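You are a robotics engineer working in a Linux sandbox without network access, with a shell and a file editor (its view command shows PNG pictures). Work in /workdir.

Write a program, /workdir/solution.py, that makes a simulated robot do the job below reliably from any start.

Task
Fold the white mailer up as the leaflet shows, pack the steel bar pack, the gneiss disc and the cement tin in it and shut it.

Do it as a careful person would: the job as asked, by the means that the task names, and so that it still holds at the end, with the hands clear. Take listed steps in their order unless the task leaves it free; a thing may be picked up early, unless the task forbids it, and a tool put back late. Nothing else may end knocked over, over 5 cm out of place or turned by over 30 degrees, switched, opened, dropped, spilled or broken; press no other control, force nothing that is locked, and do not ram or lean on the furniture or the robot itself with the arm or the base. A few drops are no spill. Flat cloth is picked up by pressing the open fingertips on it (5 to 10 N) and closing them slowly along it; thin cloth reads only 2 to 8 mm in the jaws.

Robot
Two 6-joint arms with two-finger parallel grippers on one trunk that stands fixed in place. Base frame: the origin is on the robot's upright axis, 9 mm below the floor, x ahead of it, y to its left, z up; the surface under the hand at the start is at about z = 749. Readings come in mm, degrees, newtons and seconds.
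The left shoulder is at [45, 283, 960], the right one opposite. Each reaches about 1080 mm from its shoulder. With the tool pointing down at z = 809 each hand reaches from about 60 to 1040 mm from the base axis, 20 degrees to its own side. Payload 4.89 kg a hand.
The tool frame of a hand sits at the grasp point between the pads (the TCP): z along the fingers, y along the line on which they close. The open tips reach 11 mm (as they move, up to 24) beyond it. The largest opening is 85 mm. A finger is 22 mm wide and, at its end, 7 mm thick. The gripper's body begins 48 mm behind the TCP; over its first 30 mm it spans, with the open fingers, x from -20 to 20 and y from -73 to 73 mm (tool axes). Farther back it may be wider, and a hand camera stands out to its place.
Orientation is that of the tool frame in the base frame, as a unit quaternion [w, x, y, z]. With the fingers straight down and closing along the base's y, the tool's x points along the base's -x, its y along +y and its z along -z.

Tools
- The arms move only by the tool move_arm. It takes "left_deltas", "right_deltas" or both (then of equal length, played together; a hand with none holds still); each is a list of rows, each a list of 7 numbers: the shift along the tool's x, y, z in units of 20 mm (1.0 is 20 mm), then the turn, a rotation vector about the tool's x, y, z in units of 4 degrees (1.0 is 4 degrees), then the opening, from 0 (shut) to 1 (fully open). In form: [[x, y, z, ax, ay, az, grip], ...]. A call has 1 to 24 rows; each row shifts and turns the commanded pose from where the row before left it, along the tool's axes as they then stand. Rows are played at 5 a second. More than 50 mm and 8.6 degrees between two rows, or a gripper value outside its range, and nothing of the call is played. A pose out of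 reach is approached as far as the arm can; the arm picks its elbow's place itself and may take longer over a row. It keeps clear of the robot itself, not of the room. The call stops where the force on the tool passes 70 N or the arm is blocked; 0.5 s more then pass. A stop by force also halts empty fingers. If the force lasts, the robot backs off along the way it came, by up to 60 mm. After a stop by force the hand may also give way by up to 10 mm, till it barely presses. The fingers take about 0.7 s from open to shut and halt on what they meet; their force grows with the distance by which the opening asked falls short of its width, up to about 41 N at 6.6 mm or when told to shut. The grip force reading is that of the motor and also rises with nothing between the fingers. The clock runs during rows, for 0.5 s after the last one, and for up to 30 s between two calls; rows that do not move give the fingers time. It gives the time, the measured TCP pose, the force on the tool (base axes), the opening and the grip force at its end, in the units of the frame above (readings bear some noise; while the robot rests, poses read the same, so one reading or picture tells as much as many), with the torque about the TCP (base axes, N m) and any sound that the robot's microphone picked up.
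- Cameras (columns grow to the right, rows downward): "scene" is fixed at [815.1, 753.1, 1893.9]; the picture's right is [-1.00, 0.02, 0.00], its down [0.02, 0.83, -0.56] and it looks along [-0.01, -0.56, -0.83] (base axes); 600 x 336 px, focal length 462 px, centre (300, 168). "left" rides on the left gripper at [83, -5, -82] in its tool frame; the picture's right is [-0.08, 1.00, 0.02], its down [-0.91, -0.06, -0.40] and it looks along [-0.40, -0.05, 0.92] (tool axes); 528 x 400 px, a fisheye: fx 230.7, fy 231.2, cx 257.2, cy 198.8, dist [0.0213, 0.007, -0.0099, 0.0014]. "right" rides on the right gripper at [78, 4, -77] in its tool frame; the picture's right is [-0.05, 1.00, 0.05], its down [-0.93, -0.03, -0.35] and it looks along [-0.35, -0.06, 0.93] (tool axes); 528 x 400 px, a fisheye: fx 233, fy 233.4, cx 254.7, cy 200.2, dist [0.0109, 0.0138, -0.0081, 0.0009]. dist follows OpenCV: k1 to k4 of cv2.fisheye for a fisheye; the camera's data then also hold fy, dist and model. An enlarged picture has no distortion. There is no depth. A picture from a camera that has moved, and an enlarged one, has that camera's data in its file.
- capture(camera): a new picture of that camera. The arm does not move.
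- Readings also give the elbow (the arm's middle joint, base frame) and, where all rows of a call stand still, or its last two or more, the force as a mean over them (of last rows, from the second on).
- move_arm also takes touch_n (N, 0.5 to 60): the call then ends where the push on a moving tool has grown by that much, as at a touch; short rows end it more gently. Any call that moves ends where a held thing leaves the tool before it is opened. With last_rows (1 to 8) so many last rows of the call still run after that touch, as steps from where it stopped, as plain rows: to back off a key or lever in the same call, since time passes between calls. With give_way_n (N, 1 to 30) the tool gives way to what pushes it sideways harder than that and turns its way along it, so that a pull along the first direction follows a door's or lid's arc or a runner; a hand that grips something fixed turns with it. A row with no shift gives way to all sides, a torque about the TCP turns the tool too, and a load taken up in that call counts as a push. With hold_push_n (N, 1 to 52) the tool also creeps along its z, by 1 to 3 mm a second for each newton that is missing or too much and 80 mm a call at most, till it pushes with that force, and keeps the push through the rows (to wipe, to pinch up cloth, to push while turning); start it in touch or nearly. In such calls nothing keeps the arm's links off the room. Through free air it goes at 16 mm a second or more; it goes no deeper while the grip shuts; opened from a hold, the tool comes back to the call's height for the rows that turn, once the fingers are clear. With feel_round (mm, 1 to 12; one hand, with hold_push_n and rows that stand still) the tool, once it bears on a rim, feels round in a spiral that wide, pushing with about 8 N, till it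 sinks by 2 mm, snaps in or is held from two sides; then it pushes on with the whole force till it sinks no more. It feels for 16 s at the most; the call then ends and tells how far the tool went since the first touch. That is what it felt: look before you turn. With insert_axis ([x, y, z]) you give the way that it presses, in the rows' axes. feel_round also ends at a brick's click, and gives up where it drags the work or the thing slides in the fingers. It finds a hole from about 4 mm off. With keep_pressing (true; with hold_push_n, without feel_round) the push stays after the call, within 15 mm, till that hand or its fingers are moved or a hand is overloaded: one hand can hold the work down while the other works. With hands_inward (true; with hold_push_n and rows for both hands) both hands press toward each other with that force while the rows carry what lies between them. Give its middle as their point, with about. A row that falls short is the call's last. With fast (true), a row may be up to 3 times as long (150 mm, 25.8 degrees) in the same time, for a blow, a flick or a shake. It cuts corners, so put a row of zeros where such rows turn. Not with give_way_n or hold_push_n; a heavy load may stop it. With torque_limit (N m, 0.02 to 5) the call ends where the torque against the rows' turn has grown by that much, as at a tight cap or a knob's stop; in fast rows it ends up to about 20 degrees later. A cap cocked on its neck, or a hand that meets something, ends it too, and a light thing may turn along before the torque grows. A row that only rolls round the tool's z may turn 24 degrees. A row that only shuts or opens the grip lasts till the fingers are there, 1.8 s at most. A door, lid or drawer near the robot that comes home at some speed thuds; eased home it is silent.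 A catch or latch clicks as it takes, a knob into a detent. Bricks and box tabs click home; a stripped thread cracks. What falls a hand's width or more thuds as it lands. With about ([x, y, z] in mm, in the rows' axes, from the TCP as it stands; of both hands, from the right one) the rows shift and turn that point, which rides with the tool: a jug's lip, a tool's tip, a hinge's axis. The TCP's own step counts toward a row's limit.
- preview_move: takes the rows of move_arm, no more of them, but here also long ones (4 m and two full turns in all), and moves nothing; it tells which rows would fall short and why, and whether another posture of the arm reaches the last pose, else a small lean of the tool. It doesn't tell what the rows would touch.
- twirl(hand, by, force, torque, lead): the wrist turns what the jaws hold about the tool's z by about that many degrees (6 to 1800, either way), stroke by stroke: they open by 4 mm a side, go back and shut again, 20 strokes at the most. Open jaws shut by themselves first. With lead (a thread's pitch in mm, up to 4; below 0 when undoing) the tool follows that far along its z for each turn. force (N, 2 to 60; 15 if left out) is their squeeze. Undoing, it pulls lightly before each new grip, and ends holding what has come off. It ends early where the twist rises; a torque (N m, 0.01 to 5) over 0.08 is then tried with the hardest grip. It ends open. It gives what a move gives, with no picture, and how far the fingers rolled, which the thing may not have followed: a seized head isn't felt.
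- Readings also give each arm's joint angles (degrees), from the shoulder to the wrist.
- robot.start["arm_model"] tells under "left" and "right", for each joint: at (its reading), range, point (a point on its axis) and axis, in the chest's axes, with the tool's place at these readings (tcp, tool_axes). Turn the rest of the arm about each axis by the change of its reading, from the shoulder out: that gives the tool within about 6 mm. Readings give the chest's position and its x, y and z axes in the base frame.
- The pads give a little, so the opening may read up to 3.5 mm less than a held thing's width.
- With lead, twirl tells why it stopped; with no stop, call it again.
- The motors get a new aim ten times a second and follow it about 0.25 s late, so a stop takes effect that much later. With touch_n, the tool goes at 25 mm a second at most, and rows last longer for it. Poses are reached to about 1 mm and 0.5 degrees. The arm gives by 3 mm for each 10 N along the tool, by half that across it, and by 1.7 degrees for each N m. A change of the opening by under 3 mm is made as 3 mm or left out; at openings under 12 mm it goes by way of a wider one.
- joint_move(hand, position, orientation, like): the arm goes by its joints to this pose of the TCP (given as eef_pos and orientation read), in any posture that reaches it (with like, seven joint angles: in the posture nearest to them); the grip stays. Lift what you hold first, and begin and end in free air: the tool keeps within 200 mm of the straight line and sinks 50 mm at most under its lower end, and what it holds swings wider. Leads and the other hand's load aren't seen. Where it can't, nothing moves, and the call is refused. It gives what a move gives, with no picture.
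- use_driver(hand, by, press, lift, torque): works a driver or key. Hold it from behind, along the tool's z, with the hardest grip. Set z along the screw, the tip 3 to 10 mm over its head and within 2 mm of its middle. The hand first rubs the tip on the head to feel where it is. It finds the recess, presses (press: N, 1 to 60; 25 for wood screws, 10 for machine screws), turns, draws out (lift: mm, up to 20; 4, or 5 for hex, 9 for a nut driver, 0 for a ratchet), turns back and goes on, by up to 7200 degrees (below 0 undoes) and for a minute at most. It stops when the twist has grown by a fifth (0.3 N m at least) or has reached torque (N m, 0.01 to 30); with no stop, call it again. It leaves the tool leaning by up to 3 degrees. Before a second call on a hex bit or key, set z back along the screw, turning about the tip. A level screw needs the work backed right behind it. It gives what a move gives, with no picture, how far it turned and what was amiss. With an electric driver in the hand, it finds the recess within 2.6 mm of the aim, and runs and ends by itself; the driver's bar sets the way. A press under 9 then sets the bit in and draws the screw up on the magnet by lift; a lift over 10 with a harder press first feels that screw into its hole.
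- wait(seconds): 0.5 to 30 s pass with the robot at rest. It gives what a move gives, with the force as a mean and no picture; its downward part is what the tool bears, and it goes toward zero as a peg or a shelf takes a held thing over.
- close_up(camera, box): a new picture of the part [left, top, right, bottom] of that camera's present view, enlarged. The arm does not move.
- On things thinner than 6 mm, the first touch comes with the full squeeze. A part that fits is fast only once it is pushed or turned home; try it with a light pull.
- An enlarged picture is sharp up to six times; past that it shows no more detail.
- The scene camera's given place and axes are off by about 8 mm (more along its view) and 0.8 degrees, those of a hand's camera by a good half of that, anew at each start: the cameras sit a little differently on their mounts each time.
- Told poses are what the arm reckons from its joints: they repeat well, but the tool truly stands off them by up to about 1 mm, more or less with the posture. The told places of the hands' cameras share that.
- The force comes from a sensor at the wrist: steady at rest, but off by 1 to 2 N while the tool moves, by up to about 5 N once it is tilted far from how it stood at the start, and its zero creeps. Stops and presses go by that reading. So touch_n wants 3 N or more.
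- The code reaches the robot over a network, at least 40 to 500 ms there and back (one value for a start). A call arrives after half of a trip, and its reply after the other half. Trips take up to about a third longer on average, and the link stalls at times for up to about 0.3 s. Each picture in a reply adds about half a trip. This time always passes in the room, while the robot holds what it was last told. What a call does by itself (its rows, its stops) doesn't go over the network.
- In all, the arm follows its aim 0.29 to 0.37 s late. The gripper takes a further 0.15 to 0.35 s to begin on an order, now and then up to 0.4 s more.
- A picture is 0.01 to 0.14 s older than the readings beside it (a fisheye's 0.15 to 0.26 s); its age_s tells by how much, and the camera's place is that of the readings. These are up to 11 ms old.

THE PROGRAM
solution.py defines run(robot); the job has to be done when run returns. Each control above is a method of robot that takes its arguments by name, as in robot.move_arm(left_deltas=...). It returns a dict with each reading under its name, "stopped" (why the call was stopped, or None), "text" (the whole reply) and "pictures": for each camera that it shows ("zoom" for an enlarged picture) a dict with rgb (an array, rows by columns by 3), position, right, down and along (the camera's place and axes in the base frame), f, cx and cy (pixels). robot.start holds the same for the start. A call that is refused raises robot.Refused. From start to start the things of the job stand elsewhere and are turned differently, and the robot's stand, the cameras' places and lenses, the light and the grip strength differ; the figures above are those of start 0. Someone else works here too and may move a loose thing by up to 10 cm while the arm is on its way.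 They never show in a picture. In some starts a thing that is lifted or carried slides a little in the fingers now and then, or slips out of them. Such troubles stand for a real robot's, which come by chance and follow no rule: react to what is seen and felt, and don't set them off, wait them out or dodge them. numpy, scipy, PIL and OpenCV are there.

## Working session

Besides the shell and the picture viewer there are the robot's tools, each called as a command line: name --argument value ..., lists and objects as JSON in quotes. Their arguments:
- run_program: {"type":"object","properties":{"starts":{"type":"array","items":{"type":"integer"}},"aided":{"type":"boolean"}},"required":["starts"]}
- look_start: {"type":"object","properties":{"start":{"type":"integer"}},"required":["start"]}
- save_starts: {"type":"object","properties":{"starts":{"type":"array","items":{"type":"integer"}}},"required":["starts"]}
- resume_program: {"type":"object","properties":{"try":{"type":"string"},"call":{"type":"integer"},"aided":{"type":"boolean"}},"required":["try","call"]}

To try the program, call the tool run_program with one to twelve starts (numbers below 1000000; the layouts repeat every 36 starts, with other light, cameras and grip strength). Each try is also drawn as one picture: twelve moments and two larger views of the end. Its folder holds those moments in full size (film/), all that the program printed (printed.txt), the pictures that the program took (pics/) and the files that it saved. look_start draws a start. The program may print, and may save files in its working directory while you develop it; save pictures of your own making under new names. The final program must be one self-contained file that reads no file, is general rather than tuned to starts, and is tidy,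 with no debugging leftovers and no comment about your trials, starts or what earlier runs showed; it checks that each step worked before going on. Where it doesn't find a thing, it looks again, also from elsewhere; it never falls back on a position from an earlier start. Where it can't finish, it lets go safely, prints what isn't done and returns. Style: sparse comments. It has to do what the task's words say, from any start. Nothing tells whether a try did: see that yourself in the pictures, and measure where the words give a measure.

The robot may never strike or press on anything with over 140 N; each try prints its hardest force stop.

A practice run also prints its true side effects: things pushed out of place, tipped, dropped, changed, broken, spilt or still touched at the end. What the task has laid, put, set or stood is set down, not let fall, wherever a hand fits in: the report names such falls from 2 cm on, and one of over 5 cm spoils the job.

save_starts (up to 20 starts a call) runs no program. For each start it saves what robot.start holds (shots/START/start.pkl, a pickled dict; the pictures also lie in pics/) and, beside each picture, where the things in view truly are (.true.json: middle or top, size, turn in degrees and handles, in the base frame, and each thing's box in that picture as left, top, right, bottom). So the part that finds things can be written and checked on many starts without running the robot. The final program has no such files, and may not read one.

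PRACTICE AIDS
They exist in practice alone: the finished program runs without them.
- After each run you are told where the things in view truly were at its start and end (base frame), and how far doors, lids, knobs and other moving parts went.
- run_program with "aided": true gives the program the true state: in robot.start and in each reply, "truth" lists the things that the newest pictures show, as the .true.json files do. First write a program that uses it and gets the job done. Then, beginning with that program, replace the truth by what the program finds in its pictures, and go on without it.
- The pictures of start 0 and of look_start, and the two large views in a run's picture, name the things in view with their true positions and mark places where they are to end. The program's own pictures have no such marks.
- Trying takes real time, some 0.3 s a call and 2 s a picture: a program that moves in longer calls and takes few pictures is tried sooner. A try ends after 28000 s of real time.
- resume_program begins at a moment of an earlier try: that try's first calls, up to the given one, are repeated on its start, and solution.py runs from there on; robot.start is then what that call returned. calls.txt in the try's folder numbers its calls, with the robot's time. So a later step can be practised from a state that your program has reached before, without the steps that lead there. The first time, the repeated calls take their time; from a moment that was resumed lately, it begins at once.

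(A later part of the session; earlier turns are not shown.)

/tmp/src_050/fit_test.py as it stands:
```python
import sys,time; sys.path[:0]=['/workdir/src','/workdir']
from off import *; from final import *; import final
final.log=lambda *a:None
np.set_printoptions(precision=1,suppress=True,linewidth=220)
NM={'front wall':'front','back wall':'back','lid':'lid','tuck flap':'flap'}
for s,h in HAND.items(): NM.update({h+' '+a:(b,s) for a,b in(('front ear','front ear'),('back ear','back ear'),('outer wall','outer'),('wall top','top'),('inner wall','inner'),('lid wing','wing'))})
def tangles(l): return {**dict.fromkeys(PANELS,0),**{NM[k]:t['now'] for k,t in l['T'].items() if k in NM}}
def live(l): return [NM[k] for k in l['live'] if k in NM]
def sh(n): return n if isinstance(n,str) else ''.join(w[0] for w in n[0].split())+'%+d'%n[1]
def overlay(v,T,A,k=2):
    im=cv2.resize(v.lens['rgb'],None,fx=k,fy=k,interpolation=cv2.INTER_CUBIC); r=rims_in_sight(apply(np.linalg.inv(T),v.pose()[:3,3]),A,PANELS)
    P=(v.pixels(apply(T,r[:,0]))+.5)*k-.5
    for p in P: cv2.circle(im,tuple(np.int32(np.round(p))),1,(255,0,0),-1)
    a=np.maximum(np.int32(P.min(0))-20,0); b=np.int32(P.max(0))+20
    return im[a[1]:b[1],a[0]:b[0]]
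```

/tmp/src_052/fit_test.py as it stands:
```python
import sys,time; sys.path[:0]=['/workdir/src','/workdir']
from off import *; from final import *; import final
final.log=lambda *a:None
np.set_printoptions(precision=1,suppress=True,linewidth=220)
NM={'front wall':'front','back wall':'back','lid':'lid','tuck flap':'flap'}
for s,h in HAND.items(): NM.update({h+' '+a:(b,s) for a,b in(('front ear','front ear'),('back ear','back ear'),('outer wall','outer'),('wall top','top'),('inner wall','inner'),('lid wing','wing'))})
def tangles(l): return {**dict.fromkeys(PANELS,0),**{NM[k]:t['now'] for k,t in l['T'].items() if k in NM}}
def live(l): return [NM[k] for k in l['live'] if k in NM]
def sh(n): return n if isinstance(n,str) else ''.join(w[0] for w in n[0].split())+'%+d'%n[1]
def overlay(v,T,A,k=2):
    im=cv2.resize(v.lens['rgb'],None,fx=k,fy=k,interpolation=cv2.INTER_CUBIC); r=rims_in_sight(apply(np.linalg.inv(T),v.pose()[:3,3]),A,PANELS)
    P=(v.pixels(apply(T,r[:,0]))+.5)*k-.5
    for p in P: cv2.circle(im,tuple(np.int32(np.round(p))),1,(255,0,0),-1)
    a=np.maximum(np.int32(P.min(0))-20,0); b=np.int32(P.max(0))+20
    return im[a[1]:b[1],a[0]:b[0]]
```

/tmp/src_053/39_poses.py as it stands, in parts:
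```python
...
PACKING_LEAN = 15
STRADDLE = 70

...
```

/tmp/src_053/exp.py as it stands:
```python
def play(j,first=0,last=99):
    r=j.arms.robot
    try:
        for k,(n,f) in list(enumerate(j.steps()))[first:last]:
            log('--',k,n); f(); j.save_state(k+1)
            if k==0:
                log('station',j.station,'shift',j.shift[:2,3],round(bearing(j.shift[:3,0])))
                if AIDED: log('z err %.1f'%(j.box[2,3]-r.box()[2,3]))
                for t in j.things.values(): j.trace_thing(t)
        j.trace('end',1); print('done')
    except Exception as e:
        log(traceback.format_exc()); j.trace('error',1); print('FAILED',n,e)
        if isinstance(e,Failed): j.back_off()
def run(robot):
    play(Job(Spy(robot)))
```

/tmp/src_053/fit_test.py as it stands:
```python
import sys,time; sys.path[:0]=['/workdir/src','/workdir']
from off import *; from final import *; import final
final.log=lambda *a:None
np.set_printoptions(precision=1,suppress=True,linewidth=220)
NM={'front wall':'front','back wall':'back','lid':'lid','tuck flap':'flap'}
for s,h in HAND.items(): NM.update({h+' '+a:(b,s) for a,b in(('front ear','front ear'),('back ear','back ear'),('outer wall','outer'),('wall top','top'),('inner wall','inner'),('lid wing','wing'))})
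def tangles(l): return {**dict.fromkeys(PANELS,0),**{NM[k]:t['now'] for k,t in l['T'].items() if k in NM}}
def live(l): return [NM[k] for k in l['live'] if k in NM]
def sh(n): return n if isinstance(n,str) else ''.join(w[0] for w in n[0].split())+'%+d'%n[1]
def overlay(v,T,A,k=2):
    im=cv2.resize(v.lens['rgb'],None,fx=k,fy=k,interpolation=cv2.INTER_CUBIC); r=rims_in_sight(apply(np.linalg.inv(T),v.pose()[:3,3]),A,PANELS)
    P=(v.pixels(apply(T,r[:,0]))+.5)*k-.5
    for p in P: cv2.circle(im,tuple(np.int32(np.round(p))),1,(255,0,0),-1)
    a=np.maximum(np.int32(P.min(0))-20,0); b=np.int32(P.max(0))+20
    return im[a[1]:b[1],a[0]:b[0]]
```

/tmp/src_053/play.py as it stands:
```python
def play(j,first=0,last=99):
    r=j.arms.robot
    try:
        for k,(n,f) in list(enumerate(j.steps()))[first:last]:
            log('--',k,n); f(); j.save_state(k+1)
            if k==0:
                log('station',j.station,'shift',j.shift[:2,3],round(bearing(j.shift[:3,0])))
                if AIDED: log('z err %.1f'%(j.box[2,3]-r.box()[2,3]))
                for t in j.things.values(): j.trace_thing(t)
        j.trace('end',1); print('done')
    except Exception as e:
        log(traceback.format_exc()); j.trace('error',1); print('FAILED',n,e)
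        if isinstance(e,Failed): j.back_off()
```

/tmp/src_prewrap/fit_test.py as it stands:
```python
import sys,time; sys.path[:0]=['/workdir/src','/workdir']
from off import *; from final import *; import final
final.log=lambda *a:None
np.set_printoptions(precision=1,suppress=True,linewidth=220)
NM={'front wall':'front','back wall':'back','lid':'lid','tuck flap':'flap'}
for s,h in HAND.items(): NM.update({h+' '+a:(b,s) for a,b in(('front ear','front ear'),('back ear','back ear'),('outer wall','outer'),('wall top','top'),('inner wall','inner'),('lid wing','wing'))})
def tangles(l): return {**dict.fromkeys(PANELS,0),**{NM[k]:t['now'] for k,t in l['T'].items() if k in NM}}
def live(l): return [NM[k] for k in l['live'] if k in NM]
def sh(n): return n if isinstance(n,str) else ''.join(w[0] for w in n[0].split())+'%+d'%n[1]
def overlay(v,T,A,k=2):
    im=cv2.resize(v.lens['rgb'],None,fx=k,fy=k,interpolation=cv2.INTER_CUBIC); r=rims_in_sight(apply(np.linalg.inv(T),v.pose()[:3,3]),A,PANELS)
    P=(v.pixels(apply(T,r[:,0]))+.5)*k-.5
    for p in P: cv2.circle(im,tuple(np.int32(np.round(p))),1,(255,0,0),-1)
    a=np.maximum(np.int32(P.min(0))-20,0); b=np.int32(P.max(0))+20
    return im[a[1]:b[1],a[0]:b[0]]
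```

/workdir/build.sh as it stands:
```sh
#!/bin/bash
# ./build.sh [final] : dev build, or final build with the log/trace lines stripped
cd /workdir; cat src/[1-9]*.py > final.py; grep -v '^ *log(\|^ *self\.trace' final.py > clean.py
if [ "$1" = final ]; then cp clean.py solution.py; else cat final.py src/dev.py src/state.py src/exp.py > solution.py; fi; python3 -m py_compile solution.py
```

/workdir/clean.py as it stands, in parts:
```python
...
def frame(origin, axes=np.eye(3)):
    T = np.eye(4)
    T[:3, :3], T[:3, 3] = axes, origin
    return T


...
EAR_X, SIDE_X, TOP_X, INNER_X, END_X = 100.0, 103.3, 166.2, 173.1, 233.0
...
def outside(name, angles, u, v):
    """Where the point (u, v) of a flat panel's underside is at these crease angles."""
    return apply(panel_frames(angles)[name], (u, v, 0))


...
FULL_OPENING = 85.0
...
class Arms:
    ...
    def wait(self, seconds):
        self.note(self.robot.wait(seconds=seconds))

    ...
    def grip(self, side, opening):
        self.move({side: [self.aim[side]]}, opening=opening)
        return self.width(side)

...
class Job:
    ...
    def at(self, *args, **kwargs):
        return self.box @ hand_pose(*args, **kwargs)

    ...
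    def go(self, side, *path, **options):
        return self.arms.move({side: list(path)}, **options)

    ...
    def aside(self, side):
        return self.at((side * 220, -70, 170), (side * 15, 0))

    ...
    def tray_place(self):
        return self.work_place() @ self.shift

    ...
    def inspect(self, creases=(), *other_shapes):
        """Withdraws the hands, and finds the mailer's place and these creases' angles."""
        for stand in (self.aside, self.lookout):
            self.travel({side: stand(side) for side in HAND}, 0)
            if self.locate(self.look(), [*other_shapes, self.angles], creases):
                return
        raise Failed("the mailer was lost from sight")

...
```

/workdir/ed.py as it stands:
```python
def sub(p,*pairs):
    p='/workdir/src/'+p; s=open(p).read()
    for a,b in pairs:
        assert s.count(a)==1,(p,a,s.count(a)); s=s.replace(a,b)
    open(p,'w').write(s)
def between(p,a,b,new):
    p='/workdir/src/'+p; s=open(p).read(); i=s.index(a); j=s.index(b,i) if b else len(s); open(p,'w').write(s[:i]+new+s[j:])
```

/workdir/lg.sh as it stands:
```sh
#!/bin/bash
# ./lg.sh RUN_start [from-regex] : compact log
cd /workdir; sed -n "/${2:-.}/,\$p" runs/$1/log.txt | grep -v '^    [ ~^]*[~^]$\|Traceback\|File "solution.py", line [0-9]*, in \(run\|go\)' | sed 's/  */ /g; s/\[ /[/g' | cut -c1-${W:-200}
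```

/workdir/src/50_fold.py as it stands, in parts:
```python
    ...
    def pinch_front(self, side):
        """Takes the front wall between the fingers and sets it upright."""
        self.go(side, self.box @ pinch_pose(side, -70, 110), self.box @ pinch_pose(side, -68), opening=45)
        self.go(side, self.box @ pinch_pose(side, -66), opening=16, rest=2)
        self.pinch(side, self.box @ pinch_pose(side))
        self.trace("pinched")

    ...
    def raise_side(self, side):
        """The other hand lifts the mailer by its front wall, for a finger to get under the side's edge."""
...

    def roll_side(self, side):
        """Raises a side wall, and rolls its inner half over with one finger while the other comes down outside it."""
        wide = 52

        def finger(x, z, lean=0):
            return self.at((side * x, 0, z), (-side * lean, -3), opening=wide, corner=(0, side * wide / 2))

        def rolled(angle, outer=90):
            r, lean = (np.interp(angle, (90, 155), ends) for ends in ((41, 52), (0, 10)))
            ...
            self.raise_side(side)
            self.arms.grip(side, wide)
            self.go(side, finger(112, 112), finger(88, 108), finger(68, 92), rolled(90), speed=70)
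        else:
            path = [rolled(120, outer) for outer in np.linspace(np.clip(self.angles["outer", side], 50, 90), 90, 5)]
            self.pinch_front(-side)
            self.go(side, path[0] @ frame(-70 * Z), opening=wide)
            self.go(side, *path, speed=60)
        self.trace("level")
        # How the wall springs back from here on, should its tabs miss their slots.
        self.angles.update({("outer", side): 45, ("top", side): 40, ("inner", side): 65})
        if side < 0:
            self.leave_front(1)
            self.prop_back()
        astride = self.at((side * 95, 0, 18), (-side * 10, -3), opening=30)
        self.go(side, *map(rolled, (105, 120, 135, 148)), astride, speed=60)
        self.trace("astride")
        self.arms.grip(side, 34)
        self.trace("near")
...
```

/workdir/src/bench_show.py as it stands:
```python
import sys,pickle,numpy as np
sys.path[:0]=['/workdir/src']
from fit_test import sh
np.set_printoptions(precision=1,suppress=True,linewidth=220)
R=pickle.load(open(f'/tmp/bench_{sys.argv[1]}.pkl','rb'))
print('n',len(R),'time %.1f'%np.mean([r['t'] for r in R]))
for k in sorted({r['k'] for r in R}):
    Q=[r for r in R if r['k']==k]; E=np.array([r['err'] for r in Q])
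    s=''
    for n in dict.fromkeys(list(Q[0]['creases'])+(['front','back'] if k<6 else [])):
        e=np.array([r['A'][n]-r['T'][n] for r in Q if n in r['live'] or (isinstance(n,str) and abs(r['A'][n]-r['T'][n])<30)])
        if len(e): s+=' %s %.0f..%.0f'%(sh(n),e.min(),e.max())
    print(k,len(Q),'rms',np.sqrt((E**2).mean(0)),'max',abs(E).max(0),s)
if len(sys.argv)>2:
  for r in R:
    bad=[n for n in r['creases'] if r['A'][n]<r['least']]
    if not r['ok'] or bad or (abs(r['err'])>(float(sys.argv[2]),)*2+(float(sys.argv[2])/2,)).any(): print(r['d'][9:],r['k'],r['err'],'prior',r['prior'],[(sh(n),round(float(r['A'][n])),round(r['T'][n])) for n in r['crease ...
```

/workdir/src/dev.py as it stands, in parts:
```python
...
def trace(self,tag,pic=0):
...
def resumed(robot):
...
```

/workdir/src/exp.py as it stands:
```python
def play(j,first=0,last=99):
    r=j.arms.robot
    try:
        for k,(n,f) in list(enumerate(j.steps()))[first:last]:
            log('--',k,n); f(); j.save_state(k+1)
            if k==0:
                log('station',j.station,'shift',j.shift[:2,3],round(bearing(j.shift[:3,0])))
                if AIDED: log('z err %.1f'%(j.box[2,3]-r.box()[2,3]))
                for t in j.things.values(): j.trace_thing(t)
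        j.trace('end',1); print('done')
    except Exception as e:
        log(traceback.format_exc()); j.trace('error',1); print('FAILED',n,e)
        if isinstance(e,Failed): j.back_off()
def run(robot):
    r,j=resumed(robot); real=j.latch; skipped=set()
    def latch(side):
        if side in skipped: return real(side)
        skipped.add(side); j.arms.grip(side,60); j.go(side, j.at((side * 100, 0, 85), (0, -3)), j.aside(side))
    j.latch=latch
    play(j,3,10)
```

```bash
cd /workdir && W=230 ./lg.sh 063_start146 | grep -v '~~\| ear ' | head -50; python3 src/bench_show.py b 3.7
```

```text
-- 3 raising the front wall
 6 235.7 held l[-30 23 3] e4 w0 F[0 5 34] r[40 -27 26] e6 w0 F[0 -9 9] box [-1 3 2 0] bw=80 fw=146 lbe=-2 lfe=-26 rbe=-2 rfe=-26
 fits 0.68 0.68 {'front': 85, ('front ear', 1): -12, ('front ear', -1): -10, 'back': 81, 'lid': -3, 'flap': 8, ('wing', 1): 1, ('wing', -1): 1, ('back ear', 1): -1, ('back ear', -1): 0}
 fits 0.66 0.69 {'front': 86, ('front ear', 1): -10, ('front ear', -1): -9, 'back': 78, 'lid': 2, 'flap': 1, ('wing', 1): 1, ('wing', -1): 0, ('back ear', 1): -2, ('back ear', -1): -2}
 14 245.7 inspected l[-223 -69 170] e1 w0 F[0 -1 2] r[219 -80 170] e1 w0 F[0 0 0] box [0 -1 0 0] lbe=-2 lfe=-10 rfe=-10
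== state 4 call 14
-- 4 folding the left ears in
 fits 0.70 0.70 {'front': 80, ('front ear', 1): -11, ('front ear', -1): 95, 'back': 75, 'lid': -3, 'flap': 9, ('wing', 1): 2, ('wing', -1): 2, ('back ear', 1): -2, ('back ear', -1): 90}
 fits 0.70 0.70 {'front': 80, ('front ear', 1): -11, ('front ear', -1): 95, 'back': 75, 'lid': -3, 'flap': 9, ('wing', 1): 2, ('wing', -1): 2, ('back ear', 1): -2, ('back ear', -1): 90}
 31 287.8 inspected l[-221 -70 170] e1 w0 F[0 0 1] r[220 -70 171] e1 w0 F[0 0 0] box [0 -2 0 0] lbe=90 lfe=93 rfe=-10
== state 5 call 31
-- 5 folding the right ears in
 fits 0.64 0.64 {'front': 78, ('front ear', 1): 93, ('front ear', -1): 94, 'back': 72, 'lid': -3, 'flap': 9, ('wing', 1): 2, ('wing', -1): 5, ('back ear', 1): 93, ('back ear', -1): 90}
 fits 0.64 0.64 {'front': 78, ('front ear', 1): 93, ('front ear', -1): 94, 'back': 72, 'lid': -3, 'flap': 9, ('wing', 1): 2, ('wing', -1): 5, ('back ear', 1): 93, ('back ear', -1): 90}
 48 332.1 inspected l[-219 -70 171] e0 w0 F[0 0 1] r[220 -70 172] e0 w0 F[1 0 0] box [-1 -1 0 0] lbe=90 lfe=93 rfe=91
== state 6 call 48
-- 6 rolling the left wall over
 51 345.2 pinched l[-219 -71 171] e0 w0 F[0 0 1] r[51 -62 41] e1 w3 F[1 0 3] box [1 -1 0 0] bw=72 fw=90 lbe=90 lfe=93 rbe=90 rfe=91
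 53 347.4 lifted l[-230 -50 171] e0 w0 F[0 0 1] r[53 -62 70] e0 w3 F[0 0 1] box [0 -2 0 12] bw=72 fw=79 lfe=93 rbe=89 rfe=91 row=3
 55 351.9 lowered l[-230 6 7] e1 w0 F[0 -2 0] r[51 -62 41] e1 w3 F[1 -1 3] box [1 -1 0 0] bw=72 fw=90 lbe=90 lfe=93 liw=4 low=9 lwt=5 rbe=89 rfe=91
 58 357.6 level l[-83 0 72] e1 w54 F[-1 0 3] r[51 -62 41] e1 w3 F[2 -2 2] box [1 -1 0 0] bw=72 fw=90 lbe=98 lfe=93 liw=32 low=90 lwt=52 rbe=89 rfe=91
 62 365.5 upright l[-84 -1 71] e1 w52 F[0 0 1] r[50 72 223] e0 w0 F[0 0 1] box [8 -2 0 0] bw=90 fw=86 lbe=90 lfe=93 liw=35 low=90 lwt=54 l=1
 63 367.1 astride l[-94 -1 21] e1 w52 F[0 -1 1] r[50 72 223] e1 w0 F[0 0 1] box [-3 -2 -2 0] bw=89 fw=86 lbe=90 lfe=91 liw=49 low=89 lwt=98 l=1
 64 368.4 near l[-95 -1 19] e1 w36 F[-1 -1 2] r[50 72 223] e1 w0 F[0 0 1] box [-1 -2 -2 0] bw=89 fw=86 lbe=90 lfe=91 liw=60 low=90 lwt=98 l=1
 fits -0.20 0.34 {'lid': -13, 'flap': 9, ('outer', -1): 51}
 fits -0.05 0.55 {'front': 85, ('front ear', 1): 92, ('front ear', -1): 88, 'back': 84, 'lid': -3, 'flap': 8, ('wing', 1): 0, ('wing', -1): 2, ('back ear', 1): 92, ('back ear', -1): 85, ('outer', -1): 49}
 72 378.3 inspected l[-181 -49 170] e0 w0 F[0 -1 1] r[259 -41 171] e1 w0 F[0 0 1] box [-1 -2 0 0] lbe=89 lfe=88 liw=29 low=51 lwt=54 rfe=91 riw=1 rwt=1
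!! not folded
 75 391.0 pinched l[-181 -49 170] e0 w0 F[0 -1 1] r[51 -63 41] e2 w3 F[0 -1 2] box [-1 -2 1 0] bw=81 fw=90 liw=29 lwt=54 rbe=89 rfe=91 riw=1 rwt=1
 77 395.1 level l[-84 1 53] e3 w64 F[-9 1 5] r[53 -63 41] e3 w3 F[8 -2 2] box [2 -2 0 0] bw=92 fw=90 lbe=140 lfe=89 liw=82 low=80 lwt=31 rbe=89 rfe=91
 81 402.5 upright l[-82 0 53] e2 w63 F[-1 0 7] r[51 71 222] e1 w0 F[0 0 1] box [5 -3 0 0] bw=92 fw=86 lbe=137 lfe=89 liw=82 low=81 lwt=31
 82 404.2 astride l[-94 1 34] e7 w76 F[-3 0 19] r[51 72 223] e1 w0 F[1 0 1] box [-5 -2 0 0] bw=92 fw=85 lbe=136 lfe=89 liw=70 low=79 lwt=44
 83 409.9 near l[-94 1 34] e7 w77 F[-2 1 17] r[51 72 223] e1 w0 F[1 0 1] box [-5 -2 0 0] bw=92 fw=85 lbe=135 lfe=89 liw=70 low=80 lwt=44
 85 418.2 righted l[-99 0 30] e3 w66 F[1 -1 7] r[51 72 222] e1 w0 F[1 0 1] box [-5 -2 0 0] bw=90 fw=85 lbe=121 lfe=89 liw=62 low=74 lwt=53
 86 419.2 lean l[-101 1 28] e1 w65 F[1 -2 4] r[51 72 222] e1 w0 F[1 0 1] box [-3 -2 0 0] bw=92 fw=85 lbe=127 lfe=89 liw=62 low=77 lwt=53
 87 420.1 lean l[-101 1 28] e1 w64 F[0 0 4] r[51 72 222] e1 w0 F[1 0 2] box [-1 -2 0 0] bw=92 fw=85 lbe=127 lfe=89 liw=62 low=77 lwt=53
 88 420.9 lean l[-102 2 28] e2 w64 F[0 -2 4] r[51 72 222] e1 w0 F[1 0 1] box [1 -2 0 0] bw=92 fw=85 lbe=126 lfe=89 liw=61 low=77 lwt=54
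 89 421.8 lean l[-103 1 29] e3 w63 F[0 -1 10] r[51 72 223] e1 w0 F[1 0 1] box [2 -1 0 0] bw=92 fw=85 lbe=126 lfe=89 liw=64 low=77 lwt=52
 90 422.6 lean l[-103 2 30] e5 w62 F[-2 -3 14] r[51 72 223] e1 w0 F[1 0 1] box [2 -1 0 0] bw=92 fw=85 lbe=126 lfe=89 liw=69 low=78 lwt=46
 94 438.2 righted l[-100 -1 29] e2 w65 F[0 -2 7] r[51 72 223] e1 w0 F[0 0 1] box [-5 -2 0 0] bw=90 fw=86 lbe=90 lfe=89 liw=63 low=75 lwt=54
 95 439.2 lean l[-101 2 28] e1 w65 F[0 -1 3] r[50 72 222] e1 w0 F[0 0 1] box [-1 -1 0 0] bw=90 fw=86 lbe=90 lfe=90 liw=66 low=76 lwt=52
 96 440.1 lean l[-101 1 28] e1 w65 F[1 -1 3] r[51 72 222] e1 w0 F[0 0 1] box [-2 -1 0 0] bw=90 fw=86 lbe=90 lfe=94 liw=66 low=78 lwt=52
 97 440.9 lean l[-102 1 28] e2 w64 F[1 -1 3] r[51 72 222] e1 w0 F[0 0 1] box [-3 -1 0 0] bw=90 fw=87 lbe=90 lfe=96 liw=67 low=80 lwt=52
 98 441.8 lean l[-103 1 28] e2 w64 F[1 -1 3] r[51 72 222] e1 w0 F[0 0 1] box [-3 -1 0 0] bw=90 fw=87 lbe=90 lfe=98 liw=67 low=81 lwt=53
 99 442.6 lean l[-104 2 27] e1 w65 F[1 -2 5] r[51 72 223] e1 w0 F[0 0 1] box [-3 -1 0 0] bw=90 fw=88 lbe=90 lfe=100 liw=67 low=82 lwt=53
103 450.1 righted l[-101 -1 26] e1 w62 F[0 -1 0] r[50 72 222] e1 w0 F[1 0 1] box [17 -7 -2 0] bw=88 fw=85 lbe=85 lfe=86 liw=62 low=49 lwt=40 l=2
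104 451.1 lean l[-101 2 27] e0 w62 F[0 -2 -1] r[50 72 222] e1 w0 F[1 0 1] box [15 -4 -2 0] bw=87 fw=85 lbe=86 lfe=86 liw=62 low=55 lwt=42 l=3
105 452.0 lean l[-102 2 27] e1 w62 F[0 -2 0] r[50 72 222] e1 w0 F[1 0 2] box [15 -4 -2 0] bw=87 fw=85 lbe=86 lfe=86 liw=61 low=57 lwt=44 l=3
106 452.8 lean l[-103 2 27] e1 w62 F[0 -3 2] r[51 72 222] e1 w0 F[1 1 2] box [14 -3 -2 0] bw=87 fw=85 lbe=86 lfe=86 liw=61 low=58 lwt=45 l=4
107 453.7 lean l[-104 2 26] e1 w62 F[0 -1 3] r[51 72 222] e1 w0 F[0 0 1] box [13 -3 -2 0] bw=87 fw=85 lbe=86 lfe=86 liw=61 low=60 lwt=46 l=4
n 342 time 4.2
2 33 rms [0.8 0.8 0.3] max [2.1 1.7 0.9]  back -2..0 front -1..3
3 33 rms [1.  1.4 0.3] max [2.8 3.  0.7]  front -1..3 back -3..2
4 33 rms [1.1 1.5 0.3] max [2.7 4.7 0.7]  fe-1 -2..4 be-1 -5..3 front -1..6 back -2..2
5 32 rms [1.  1.  0.3] max [2.7 2.2 0.7]  fe+1 -2..1 be+1 2..3 front -0..1 back -3..3
6 31 rms [1.4 0.7 0.3] max [3.3 1.8 0.8]  o-1 -57..0
8 30 rms [1.  1.4 0.4] max [2.3 2.2 0.9]  o+1 -4..0
13 30 rms [0.7 1.2 0.4] max [1.3 2.4 0.9]  w+1 -2..3
14 30 rms [0.7 1.1 0.4] max [1.7 2.8 0.9]  w-1 -4..0
15 30 rms [0.6 0.9 0.4] max [1.6 1.9 0.7]  flap -5..4
16 30 rms [0.8 0.6 0.4] max [1.7 1.8 1. ]  lid 0..4
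17 30 rms [0.8 0.8 0.4] max [1.7 1.8 1.2]  lid -1..3
80 17 [ 0.9  0.9 -1. ] prior [-1.   8.3  4. ] [('lid', 86, 83)] [['0.77', '0.78'], ['0.76', '0.79']]
162 4 [ 0.9 -4.7 -0.1] prior [ 2.4 -0.2  0.2] [('fe-1', 92, 91), ('be-1', 91, 90)] [['0.54', '0.54'], ['0.53', '0.53']]
162 6 [ 3.  -1.   0.7] prior [10.4  3.3  1.7] [('o-1', -5, 52)] [['0.17', '0.04'], ['0.54', '0.50']]
```

```bash
cd /workdir && python3 - <<'E'
import sys; sys.path.insert(0,'/workdir')
from ed import *
between('50_fold.py','    def roll_side(','        self.trace("level")','''    def raise_again(self, side):
        """Stands a half-rolled wall up with one finger, and brings the other over its inner half."""
        def behind(angle, opening=FULL_OPENING):
            point = outside(("outer", side), {("outer", side): angle}, side * (SIDE_X + 50), 0)
            return self.at(point, (side * 0.4 * opening, -3), opening=opening, corner=(0, -side * opening / 2))
        path = [behind(angle) for angle in np.linspace(max(self.angles["outer", side] - 12, 25), 88, 6)]
        self.pinch_front(-side)
        self.go(side, path[0] @ frame(-70 * Z), opening=FULL_OPENING)
        self.go(side, *path, speed=70)
        for opening in np.linspace(FULL_OPENING, ROLLING, 4)[1:]:
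            self.go(side, behind(88, opening), opening=opening)

    def roll_side(self, side):
        """Raises a side wall, and rolls its inner half over with one finger while the other comes down outside it."""
        def finger(x, z, lean=0):
            return self.at((side * x, 0, z), (-side * lean, -3), opening=ROLLING, corner=(0, side * ROLLING / 2))

        def rolled(angle):
            r, lean = (np.interp(angle, (90, 155), ends) for ends in ((41, 52), (0, 10)))
            angles = {("outer", side): 90, ("top", side): angle / 2, ("inner", side): angle / 2}
            point = outside(("inner", side), angles, side * (INNER_X + r), 0)
            return finger(side * point[0], point[2], lean)
        if self.angles["inner", side] < 45:
            self.raise_side(side)
            self.arms.grip(side, ROLLING)
            self.go(side, finger(112, 112), finger(88, 108), finger(68, 92), rolled(90), speed=70)
        else:
            self.raise_again(side)
''')
sub('39_poses.py',("STRADDLE = 70","ROLLING, STRADDLE = 52, 70"))
sub('50_fold.py',('("outer", side): 45, ("top", side): 40, ("inner", side): 65','("outer", side): 48, ("top", side): 46, ("inner", side): 50'))
E
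grep -c . runs/063_start146/calls.txt; sed -n '1,3p;213,217p' runs/063_start146/calls.txt | cut -c1-100
./st.py 063_start146 6 && cat src/play.py > src/exp.py && cat >> src/exp.py <<'E'
def run(robot):
    r,j=resumed(robot); real=j.latch; skipped={-1}
    def latch(side):
        if side in skipped: return real(side)
        skipped.add(side); j.arms.grip(side,22); j.arms.wait(5); j.arms.grip(side,60); j.go(side, j.at((side * 100, 0, 85), (0, -3)), j.aside(side))
    j.latch=latch
    j.box=j.tray_place(); j.angles.update({("outer", -1): 48, ("top", -1): 46, ("inner", -1): 50})
    j.inspect([("outer",-1)])
    play(j,6,10)
E
./build.sh
```

```text
268
1 5.0 s move_arm
2 6.1 s wait
3 6.1 s capture
213 378.3 s capture
214 378.4 s capture
215 378.5 s capture
216 388.1 s move_arm
217 389.4 s move_arm
```

resume_program --try "063_start146" --call 215 --aided true

```text
start 146: the program ran to its end; ended at 695 s after 167 calls; force stops 0; side effects: none; picture: runs/064_start146/film.png
truly, at the start (base frame, mm): white mailer middle [678.0, 435.0, 746.0], turned 139.0 degrees; steel bar pack middle [639.0, 37.0, 753.0], turned 94.0 degrees; white mailer inside top [675.0, 432.0, 748.0], turned 139.0 degrees; gneiss disc middle [692.0, 694.0, 754.0], turned 26.0 degrees; cement tin middle [570.0, 90.0, 754.0], turned -160.0 degrees; white mailer right inner wall middle [523.0, 569.0, 746.0], turned to 0.0 degrees (shut 90.0, open 0.0); white mailer right wall top middle [549.0, 546.0, 746.0], turned to 0.0 degrees (shut 90.0, open 0.0); white mailer right outer wall middle [576.0, 524.0, 746.0], turned to 0.0 degrees (shut 90.0, open 0.0); white mailer right back ear middle [521.0, 449.0, 746.0], turned to 0.0 degrees (shut 90.0, open 0.0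); white mailer right lid wing middle [469.0, 371.0, 746.0], turned to 0.0 degrees (shut 90.0, open 0.0); white mailer right front ear middle [641.0, 588.0, 746.0], turned to -0.0 degrees (shut 90.0, open 0.0); white mailer tuck flap middle [499.0, 229.0, 746.0], turned to -0.0 degrees (shut 90.0, open 0.0); white mailer back wall middle [616.0, 365.0, 746.0], turned to -0.0 degrees (shut 90.0, open 0.0); white mailer lid middle [557.0, 296.0, 746.0], turned to -0.0 degrees (shut 90.0, open 0.0); white mailer left lid wing middle [643.0, 219.0, 746.0], turned to 0.0 degrees (shut 90.0, open 0.0); white mailer front wall middle [738.0, 505.0, 746.0], turned to 0.0 degrees (shut 90.0, open 0.0)
truly, at the end (base frame, mm): white mailer middle [447.0, 94.0, 746.0], turned -100.0 degrees; steel bar pack middle [751.0, -146.0, 753.0], turned 95.0 degrees; white mailer inside top [451.0, 93.0, 748.0], turned -100.0 degrees; gneiss disc middle [692.0, 694.0, 754.0], turned 26.0 degrees; cement tin middle [845.0, -37.0, 754.0], turned -160.0 degrees; white mailer right lid wing middle [502.0, -33.0, 869.0], turned to 0.0 degrees (shut 90.0, open 0.0); white mailer left lid wing middle [543.0, 194.0, 869.0], turned to 0.1 degrees (shut 90.0, open 0.0); white mailer left inner wall middle [468.0, 207.0, 817.0], turned to 60.4 degrees (shut 90.0, open 0.0); white mailer left wall top middle [472.0, 234.0, 799.0], turned to 39.6 degrees (shut 90.0, open 0.0); white mailer right inner wall middle [411.0, -107.0, 747.0], turned to 0.3 degrees (shut 90.0, open 0.0); white mailer right front ear middle [393.0, 2.0, 778.0], turned to 90.3 degrees (shut 90.0, open 0.0); white mailer left front ear middle [429.0, 197.0, 778.0], turned to 93.0 degrees (shut 90.0, open 0.0); white mailer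 tuck flap middle [532.0, 78.0, 955.0], turned to 1.2 degrees (shut 90.0, open 0.0); white mailer right wall top middle [417.0, -73.0, 746.0], turned to 0.2 degrees (shut 90.0, open 0.0); white mailer left outer wall middle [469.0, 215.0, 771.0], turned to 51.5 degrees (shut 90.0, open 0.0); white mailer right back ear middle [467.0, -12.0, 780.0], turned to 88.5 degrees (shut 90.0, open 0.0)
truly, parts that move: white mailer right inner wall turns from 90 (shut) to 0 (open) degrees: 0 at the start, 0 to 1.2 on the way, 0.3 at the end; white mailer right wall top turns from 90 (shut) to 0 (open) degrees: 0 at the start, 0 to 1.2 on the way, 0.2 at the end; white mailer right outer wall turns from 90 (shut) to 0 (open) degrees: 0 at the start, 0 to 3.6 on the way, 0.1 at the end; white mailer right back ear turns from 90 (shut) to 0 (open) degrees: 0 at the start, -2.1 to 157.3 on the way, 88.5 at the end; white mailer right lid wing turns from 90 (shut) to 0 (open) degrees: 0 at the start, 0 to 0.1 on the way, 0 at the end; white mailer right front ear turns from 90 (shut) to 0 (open) degrees: -0 at the start, -25.8 to 160.2 on the way, 90.3 at the end; white mailer tuck flap turns from 90 (shut) to 0 (open) degrees: -0 at the start, -0.6 to 1.3 on the way, 1.2 at the end; white mailer back wall turns from 90 (shut) to 0 (open) degrees: -0 at the start, -0 to 90.6 on the way, 87.5 at the end
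FAILED rolling the left wall over the card did not stay folded
```

```bash
cd /workdir && W=190 ./lg.sh 064_start146 | grep -v '~~\| ear \|lifted\|lowered' | head -60
```

```text
 fits -0.09 0.59 {'front': 86, ('front ear', 1): 92, ('front ear', -1): 89, 'back': 84, 'lid': -3, 'flap': 6, ('wing', 1): 0, ('wing', -1): -1, ('back ear', 1): 90, ('back ear', -1): 89, ('o
 6 380.7 inspected l[-181 -46 170] e1 w0 F[0 0 0] r[260 -41 169] e1 w0 F[0 0 1] box [0 -1 0 0] lbe=89 lfe=88 liw=29 low=51 lwt=54 rfe=91 riw=1 rwt=1
-- 6 rolling the left wall over
!! fetch
 9 391.0 pinched l[-181 -46 170] e1 w0 F[0 0 0] r[50 -62 40] e1 w3 F[0 0 1] box [0 -2 1 0] bw=81 fw=90 lfe=88 liw=29 lwt=54 rbe=89 rfe=91 rwt=1
 fits 0.52 0.52 {'front': 86, ('front ear', 1): 91, ('front ear', -1): 89, 'back': 81, 'lid': 0, 'flap': -2, ('wing', 1): 0, ('wing', -1): -2, ('back ear', 1): 90, ('back ear', -1): 89}
 17 399.4 inspected l[-220 -71 170] e1 w0 F[0 0 0] r[220 -72 169] e1 w0 F[0 -1 0] box [1 -2 0 0] lfe=88 liw=29 low=51 lwt=54 rbe=89 rfe=91 riw=1 rwt=1
 20 409.4 pinched l[-220 -71 170] e1 w0 F[1 -1 0] r[51 -61 40] e1 w3 F[0 -1 1] box [2 -1 0 0] bw=79 fw=90 lfe=88 liw=29 rbe=89 rfe=91 riw=1 rwt=1
 25 417.7 level l[-86 0 63] e2 w66 F[-4 0 2] r[52 -61 41] e2 w3 F[5 -1 3] box [2 -1 0 0] bw=78 fw=90 lbe=89 lfe=89 liw=63 low=73 lwt=36 rbe=89 rfe=91
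 29 425.7 upright l[-84 0 62] e1 w61 F[1 -1 1] r[50 72 222] e1 w0 F[0 1 1] box [23 -1 0 2] bw=90 fw=86 lbe=87 lfe=89 liw=106 low=54 lwt=12 l=2
 30 427.8 astride l[-95 3 33] e10 w64 F[-3 -1 22] r[50 72 222] e1 w0 F[0 0 1] box [8 3 1 1] bw=91 fw=91 lbe=88 lfe=143 liw=85 low=67 lwt=33 l=2
 31 429.5 near l[-95 2 27] e5 w61 F[-1 -1 13] r[50 72 222] e1 w0 F[0 0 1] box [21 -2 0 1] bw=90 fw=84 lbe=87 lfe=103 liw=73 low=58 lwt=43 l=2
 33 433.0 righted l[-100 1 26] e1 w61 F[1 -1 4] r[50 72 222] e1 w0 F[1 0 1] box [18 -3 0 5] bw=89 fw=83 lbe=87 lfe=100 liw=73 low=55 lwt=40 l=2
 34 434.1 lean l[-101 2 27] e1 w61 F[0 -1 2] r[50 72 222] e1 w0 F[0 0 1] box [16 -2 0 4] bw=89 fw=83 lbe=87 lfe=100 liw=74 low=59 lwt=41 l=2
 35 434.9 lean l[-102 2 27] e2 w61 F[1 -1 3] r[50 72 222] e1 w0 F[1 0 1] box [15 -1 0 3] bw=89 fw=83 lbe=87 lfe=100 liw=74 low=60 lwt=42 l=2
 36 435.8 lean l[-102 3 28] e3 w61 F[2 -1 6] r[50 72 222] e1 w0 F[0 0 1] box [14 -1 0 0] bw=89 fw=83 lbe=87 lfe=100 liw=74 low=60 lwt=42 l=2
 37 436.6 lean l[-103 3 28] e3 w60 F[2 -3 9] r[50 72 222] e1 w0 F[0 0 1] box [13 0 0 0] bw=89 fw=84 lbe=87 lfe=104 liw=75 low=62 lwt=41 l=3
 38 437.6 lean l[-103 3 28] e4 w60 F[1 -1 10] r[50 72 222] e1 w0 F[1 0 1] box [12 0 0 0] bw=89 fw=85 lbe=88 lfe=107 liw=76 low=65 lwt=41 l=3
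 42 443.2 righted l[-100 1 25] e1 w54 F[0 0 3] r[50 72 222] e1 w0 F[0 0 1] box [28 -6 -1 2] bw=87 fw=85 lbe=83 lfe=85 liw=52 low=40 lwt=46 l=3
 43 444.3 lean l[-102 3 28] e4 w54 F[2 -3 9] r[50 72 222] e1 w0 F[0 0 1] box [25 -5 -1 2] bw=87 fw=85 lbe=83 lfe=85 liw=52 low=47 lwt=48 l=4
 44 445.1 lean l[-101 3 28] e4 w54 F[1 -2 10] r[50 72 222] e1 w0 F[0 0 1] box [24 -4 -1 2] bw=86 fw=85 lbe=84 lfe=85 liw=52 low=49 lwt=48 l=5
 45 446.0 lean l[-102 3 29] e5 w54 F[3 -1 12] r[50 72 222] e1 w0 F[0 1 1] box [23 -3 0 3] bw=86 fw=85 lbe=84 lfe=85 liw=51 low=52 lwt=50 l=5
 46 446.9 lean l[-103 4 29] e6 w54 F[2 -2 12] r[50 72 222] e1 w0 F[0 1 1] box [21 -4 -1 4] bw=86 fw=85 lbe=85 lfe=85 liw=50 low=55 lwt=52 l=5
 47 447.7 lean l[-104 4 30] e7 w54 F[2 0 16] r[50 72 222] e1 w0 F[0 0 1] box [20 -3 0 5] bw=86 fw=85 lbe=85 lfe=85 liw=49 low=58 lwt=54 l=6 tf=1
 51 454.0 righted l[-101 2 25] e2 w49 F[-1 -1 8] r[50 72 222] e1 w0 F[0 1 1] box [30 -8 -1 2] bw=86 fw=85 lbe=80 lfe=85 liw=46 low=39 lwt=48 l=4 tf=1
 52 455.0 lean l[-102 3 28] e4 w49 F[1 -1 9] r[50 72 222] e1 w0 F[0 0 1] box [28 -5 -1 2] bw=85 fw=85 lbe=81 lfe=85 liw=46 low=45 lwt=50 l=6 tf=1
 53 455.9 lean l[-101 3 28] e5 w49 F[2 -1 9] r[50 72 222] e1 w0 F[0 1 1] box [27 -4 -1 2] bw=85 fw=85 lbe=82 lfe=85 liw=46 low=47 lwt=50 l=7 tf=1
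 54 456.7 lean l[-102 4 29] e6 w48 F[2 -1 14] r[50 72 222] e1 w0 F[0 0 1] box [26 -5 -1 2] bw=85 fw=85 lbe=82 lfe=85 liw=45 low=49 lwt=52 l=7 tf=1
 55 457.6 lean l[-103 4 29] e7 w48 F[3 -1 15] r[50 72 222] e1 w0 F[0 1 1] box [25 -4 0 1] bw=85 fw=85 lbe=82 lfe=85 liw=45 low=50 lwt=53 l=7 tf=1
 56 458.4 lean l[-103 4 30] e8 w48 F[5 -3 16] r[50 72 222] e1 w0 F[0 1 1] box [24 -3 0 1] bw=84 fw=85 lbe=83 lfe=85 liw=44 low=52 lwt=55 l=8 tf=1
 fits 0.01 0.30 {'lid': -12, 'flap': 10, ('outer', -1): 33}
 fits 0.22 0.62 {'front': 86, ('front ear', 1): 92, ('front ear', -1): 85, 'back': 83, 'lid': 0, 'flap': 4, ('wing', 1): -1, ('wing', -1): 0, ('back ear', 1): 91, ('back ear', -1): 81, ('out
 66 471.8 inspected l[-247 -68 170] e1 w0 F[0 -1 1] r[193 -53 169] e1 w0 F[1 0 1] box [0 0 0 0] lfe=85 liw=58 low=40 lwt=38 rbe=89 rfe=90
!! not folded
 69 483.9 pinched l[-247 -68 170] e1 w0 F[0 -1 1] r[51 -62 40] e2 w3 F[1 -1 1] box [0 0 0 0] bw=81 fw=90 lfe=87 liw=58 l=1 rbe=89 rfe=90
 74 493.3 level l[-84 1 61] e2 w53 F[-1 -1 1] r[51 -62 40] e2 w3 F[1 0 1] box [0 0 0 0] bw=79 fw=90 lbe=88 lfe=89 liw=58 low=85 lwt=38 rbe=89 rfe=90
 78 501.0 upright l[-84 1 61] e2 w53 F[0 -1 0] r[50 72 222] e1 w0 F[1 0 2] box [23 -2 -1 0] bw=89 fw=86 lbe=88 lfe=89 liw=66 low=62 lwt=46 l=1 tf=1
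 79 503.0 astride l[-95 2 32] e6 w73 F[-2 -1 13] r[50 72 222] e1 w0 F[0 0 1] box [13 -1 0 0] bw=90 fw=86 lbe=88 lfe=88 liw=81 low=63 lwt=37 l=1 tf=1
 80 508.7 near l[-95 2 31] e6 w73 F[-2 -1 13] r[50 72 222] e1 w0 F[1 0 1] box [13 -1 0 0] bw=90 fw=86 lbe=88 lfe=88 liw=81 low=63 lwt=37 l=1 tf=1
 82 517.6 righted l[-101 1 29] e3 w64 F[2 0 5] r[50 72 222] e1 w0 F[0 0 1] box [10 -2 0 0] bw=90 fw=86 lbe=88 lfe=86 liw=76 low=61 lwt=42 l=1 tf=1
 >> 83 stopped in row 2 (left hand): the held thing left the tool; the commanded pose is now the measured one
 83 519.2 lean l[-101 3 32] e0 w62 F[1 -2 3] r[50 72 222] e0 w0 F[0 0 1] box [11 0 -1 0] bw=90 fw=86 lbe=88 lfe=100 liw=76 low=64 lwt=42 l=1 tf=1
 84 520.6 lean l[-101 3 30] e4 w64 F[0 3 13] r[50 72 222] e0 w0 F[0 0 2] box [12 0 -1 0] bw=90 fw=87 lbe=88 lfe=108 liw=81 low=67 lwt=37 l=1 tf=1
 85 521.5 lean l[-101 3 30] e4 w65 F[2 -1 12] r[50 72 222] e0 w0 F[0 0 2] box [12 0 -1 0] bw=90 fw=88 lbe=88 lfe=111 liw=82 low=69 lwt=35 l=1 tf=1
 86 522.9 lean l[-101 3 29] e4 w63 F[1 0 12] r[50 72 222] e0 w0 F[0 0 1] box [6 -1 -1 0] bw=90 fw=92 lbe=88 lfe=124 liw=80 low=75 lwt=37 l=1 tf=1
 87 523.8 lean l[-102 3 30] e5 w63 F[0 -3 17] r[50 72 223] e0 w0 F[1 0 1] box [6 -1 -1 0] bw=90 fw=92 lbe=88 lfe=124 liw=81 low=75 lwt=36 l=1 tf=1
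 91 538.9 righted l[-100 0 26] e0 w64 F[0 -1 4] r[50 72 222] e0 w0 F[0 0 1] box [-2 -5 -1 0] bw=89 fw=91 lbe=88 lfe=107 liw=74 low=73 lwt=44 l=1 tf=1
 92 540.0 lean l[-101 1 25] e2 w64 F[0 -1 1] r[50 72 222] e0 w0 F[0 0 1] box [2 -3 -1 0] bw=89 fw=91 lbe=88 lfe=107 liw=79 low=73 lwt=40 l=1 tf=1
 93 540.8 lean l[-102 1 26] e0 w64 F[0 -2 4] r[50 72 222] e0 w0 F[0 0 1] box [4 -3 -1 0] bw=89 fw=91 lbe=88 lfe=106 liw=81 low=73 lwt=37 l=1 tf=1
 94 541.7 lean l[-102 2 27] e1 w63 F[-2 -1 6] r[50 72 222] e0 w0 F[0 0 1] box [6 -3 -1 0] bw=89 fw=91 lbe=88 lfe=106 liw=81 low=74 lwt=38 l=1 tf=1
 >> 95 stopped in row 1 (left hand): the held thing left the tool; the commanded pose is now the measured one
 95 543.0 lean l[-103 2 29] e0 w63 F[1 -1 4] r[50 72 222] e0 w0 F[0 0 1] box [6 -3 -1 0] bw=89 fw=91 lbe=88 lfe=106 liw=80 low=74 lwt=39 l=1 tf=1
 96 544.2 lean l[-104 2 29] e4 w63 F[-1 -3 13] r[50 72 222] e0 w0 F[0 0 1] box [6 -3 -1 0] bw=89 fw=91 lbe=88 lfe=107 liw=94 low=76 lwt=26 l=1 tf=1
100 558.6 righted l[-100 0 26] e1 w63 F[0 -1 6] r[50 72 222] e0 w0 F[0 0 1] box [-3 -5 -2 0] bw=88 fw=91 lbe=88 lfe=97 liw=78 low=74 lwt=40 l=1 tf=1
101 559.6 lean l[-101 2 25] e2 w63 F[0 0 0] r[50 72 222] e0 w0 F[0 0 1] box [1 -4 -2 0] bw=88 fw=91 lbe=88 lfe=97 liw=81 low=74 lwt=38 l=1 tf=1
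102 560.5 lean l[-101 2 25] e1 w64 F[1 -1 0] r[50 72 222] e0 w0 F[0 0 1] box [3 -4 -2 0] bw=88 fw=91 lbe=88 lfe=97 liw=83 low=74 lwt=36 l=1 tf=1
103 561.4 lean l[-103 3 26] e1 w63 F[1 -1 2] r[50 72 222] e0 w0 F[0 0 1] box [4 -3 -2 0] bw=89 fw=91 lbe=88 lfe=96 liw=84 low=74 lwt=36 l=1 tf=1
104 562.2 lean l[-103 3 27] e2 w62 F[-1 0 8] r[50 72 222] e0 w0 F[1 0 1] box [5 -3 -2 0] bw=89 fw=91 lbe=88 lfe=97 liw=86 low=75 lwt=34 l=1 tf=1
 >> 105 stopped in row 1 (left hand): the held thing left the tool; the commanded pose is now the measured one
105 563.6 lean l[-104 3 30] e0 w62 F[1 -1 3] r[50 72 222] e0 w0 F[0 0 1] box [4 -3 -2 0] bw=89 fw=91 lbe=88 lfe=99 liw=82 low=75 lwt=37 l=1 tf=1
```

```bash
cd /workdir && python3 - <<'E'
import sys; sys.path.insert(0,'/workdir')
from ed import *
sub('50_fold.py',("def behind(angle, opening=FULL_OPENING):","def behind(angle, opening=FULL_OPENING, lean=48):"),("(side * 0.4 * opening, -3)","(side * lean, -3)"),
("""            self.go(side, behind(88, opening), opening=opening)
""","""            self.go(side, behind(88, opening), opening=opening)
        self.trace("stood")
        self.go(side, *[behind(88, ROLLING, lean) for lean in (38, 28, 18, 8)], speed=40)
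"""))
E
./build.sh
```

```text
(no output)
```

resume_program --try "063_start146" --call 215 --aided true

```text
start 146: the program ran to its end; ended at 565 s after 105 calls; force stops 0; side effects: none; picture: runs/065_start146/film.png
truly, at the start (base frame, mm): white mailer middle [678.0, 435.0, 746.0], turned 139.0 degrees; steel bar pack middle [639.0, 37.0, 753.0], turned 94.0 degrees; white mailer inside top [675.0, 432.0, 748.0], turned 139.0 degrees; gneiss disc middle [692.0, 694.0, 754.0], turned 26.0 degrees; cement tin middle [570.0, 90.0, 754.0], turned -160.0 degrees; white mailer right inner wall middle [523.0, 569.0, 746.0], turned to 0.0 degrees (shut 90.0, open 0.0); white mailer right wall top middle [549.0, 546.0, 746.0], turned to 0.0 degrees (shut 90.0, open 0.0); white mailer right outer wall middle [576.0, 524.0, 746.0], turned to 0.0 degrees (shut 90.0, open 0.0); white mailer right back ear middle [521.0, 449.0, 746.0], turned to 0.0 degrees (shut 90.0, open 0.0); white mailer right lid wing middle [469.0, 371.0, 746.0], turned to 0.0 degrees (shut 90.0, open 0.0); white mailer right front ear middle [641.0, 588.0, 746.0], turned to -0.0 degrees (shut 90.0, open 0.0); white mailer tuck flap middle [499.0, 229.0, 746.0], turned to -0.0 degrees (shut 90.0, open 0.0); white mailer back wall middle [616.0, 365.0, 746.0], turned to -0.0 degrees (shut 90.0, open 0.0); white mailer lid middle [557.0, 296.0, 746.0], turned to -0.0 degrees (shut 90.0, open 0.0); white mailer left lid wing middle [643.0, 219.0, 746.0], turned to 0.0 degrees (shut 90.0, open 0.0); white mailer front wall middle [738.0, 505.0, 746.0], turned to 0.0 degrees (shut 90.0, open 0.0)
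truly, at the end (base frame, mm): white mailer middle [476.0, 130.0, 746.0], turned -93.0 degrees; steel bar pack middle [751.0, -146.0, 753.0], turned 95.0 degrees; white mailer inside top [480.0, 130.0, 748.0], turned -93.0 degrees; gneiss disc middle [692.0, 694.0, 754.0], turned 26.0 degrees; cement tin middle [845.0, -37.0, 754.0], turned -160.0 degrees; white mailer left lid wing middle [543.0, 242.0, 870.0], turned to 0.1 degrees (shut 90.0, open 0.0); white mailer right lid wing middle [531.0, 12.0, 870.0], turned to 0.0 degrees (shut 90.0, open 0.0); white mailer right wall top middle [471.0, 30.0, 809.0], turned to 90.7 degrees (shut 90.0, open 0.0); white mailer left wall top middle [481.0, 230.0, 809.0], turned to 85.4 degrees (shut 90.0, open 0.0); white mailer right outer wall middle [471.0, 27.0, 778.0], turned to 89.6 degrees (shut 90.0, open 0.0); white mailer left outer wall middle [481.0, 233.0, 778.0], turned to 89.6 degrees (shut 90.0, open 0.0); white mailer right inner wall middle [471.0, 34.0, 778.0], turned to 88.6 degrees (shut 90.0, open 0.0); white mailer left inner wall middle [481.0, 226.0, 779.0], turned to 93.9 degrees (shut 90.0, open 0.0); white mailer tuck flap middle [536.0, 127.0, 957.0], turned to 0.0 degrees (shut 90.0, open 0.0); white mailer lid middle [537.0, 127.0, 869.0], turned to 1.0 degrees (shut 90.0, open 0.0); white mailer front wall middle [415.0, 133.0, 777.0], turned to 90.0 degrees (shut 90.0, open 0.0)
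truly, parts that move: white mailer right inner wall turns from 90 (shut) to 0 (open) degrees: 0 at the start, 0 to 119.4 on the way, 88.6 at the end; white mailer right wall top turns from 90 (shut) to 0 (open) degrees: 0 at the start, 0 to 98.9 on the way, 90.7 at the end; white mailer right outer wall turns from 90 (shut) to 0 (open) degrees: 0 at the start, 0 to 90.4 on the way, 89.6 at the end; white mailer right back ear turns from 90 (shut) to 0 (open) degrees: 0 at the start, 0 to 90.1 on the way, 89.6 at the end; white mailer right lid wing turns from 90 (shut) to 0 (open) degrees: 0 at the start, 0 to 0 on the way, 0 at the end; white mailer right front ear turns from 90 (shut) to 0 (open) degrees: -0 at the start, -0 to 90.9 on the way, 89.6 at the end; white mailer tuck flap turns from 90 (shut) to 0 (open) degrees: -0 at the start, -0.4 to -0 on the way, 0 at the end; white mailer back wall turns from 90 (shut) to 0 (open) degrees: -0 at the start, -0 to 89.6 on the way, 89.6 at the end
done
```

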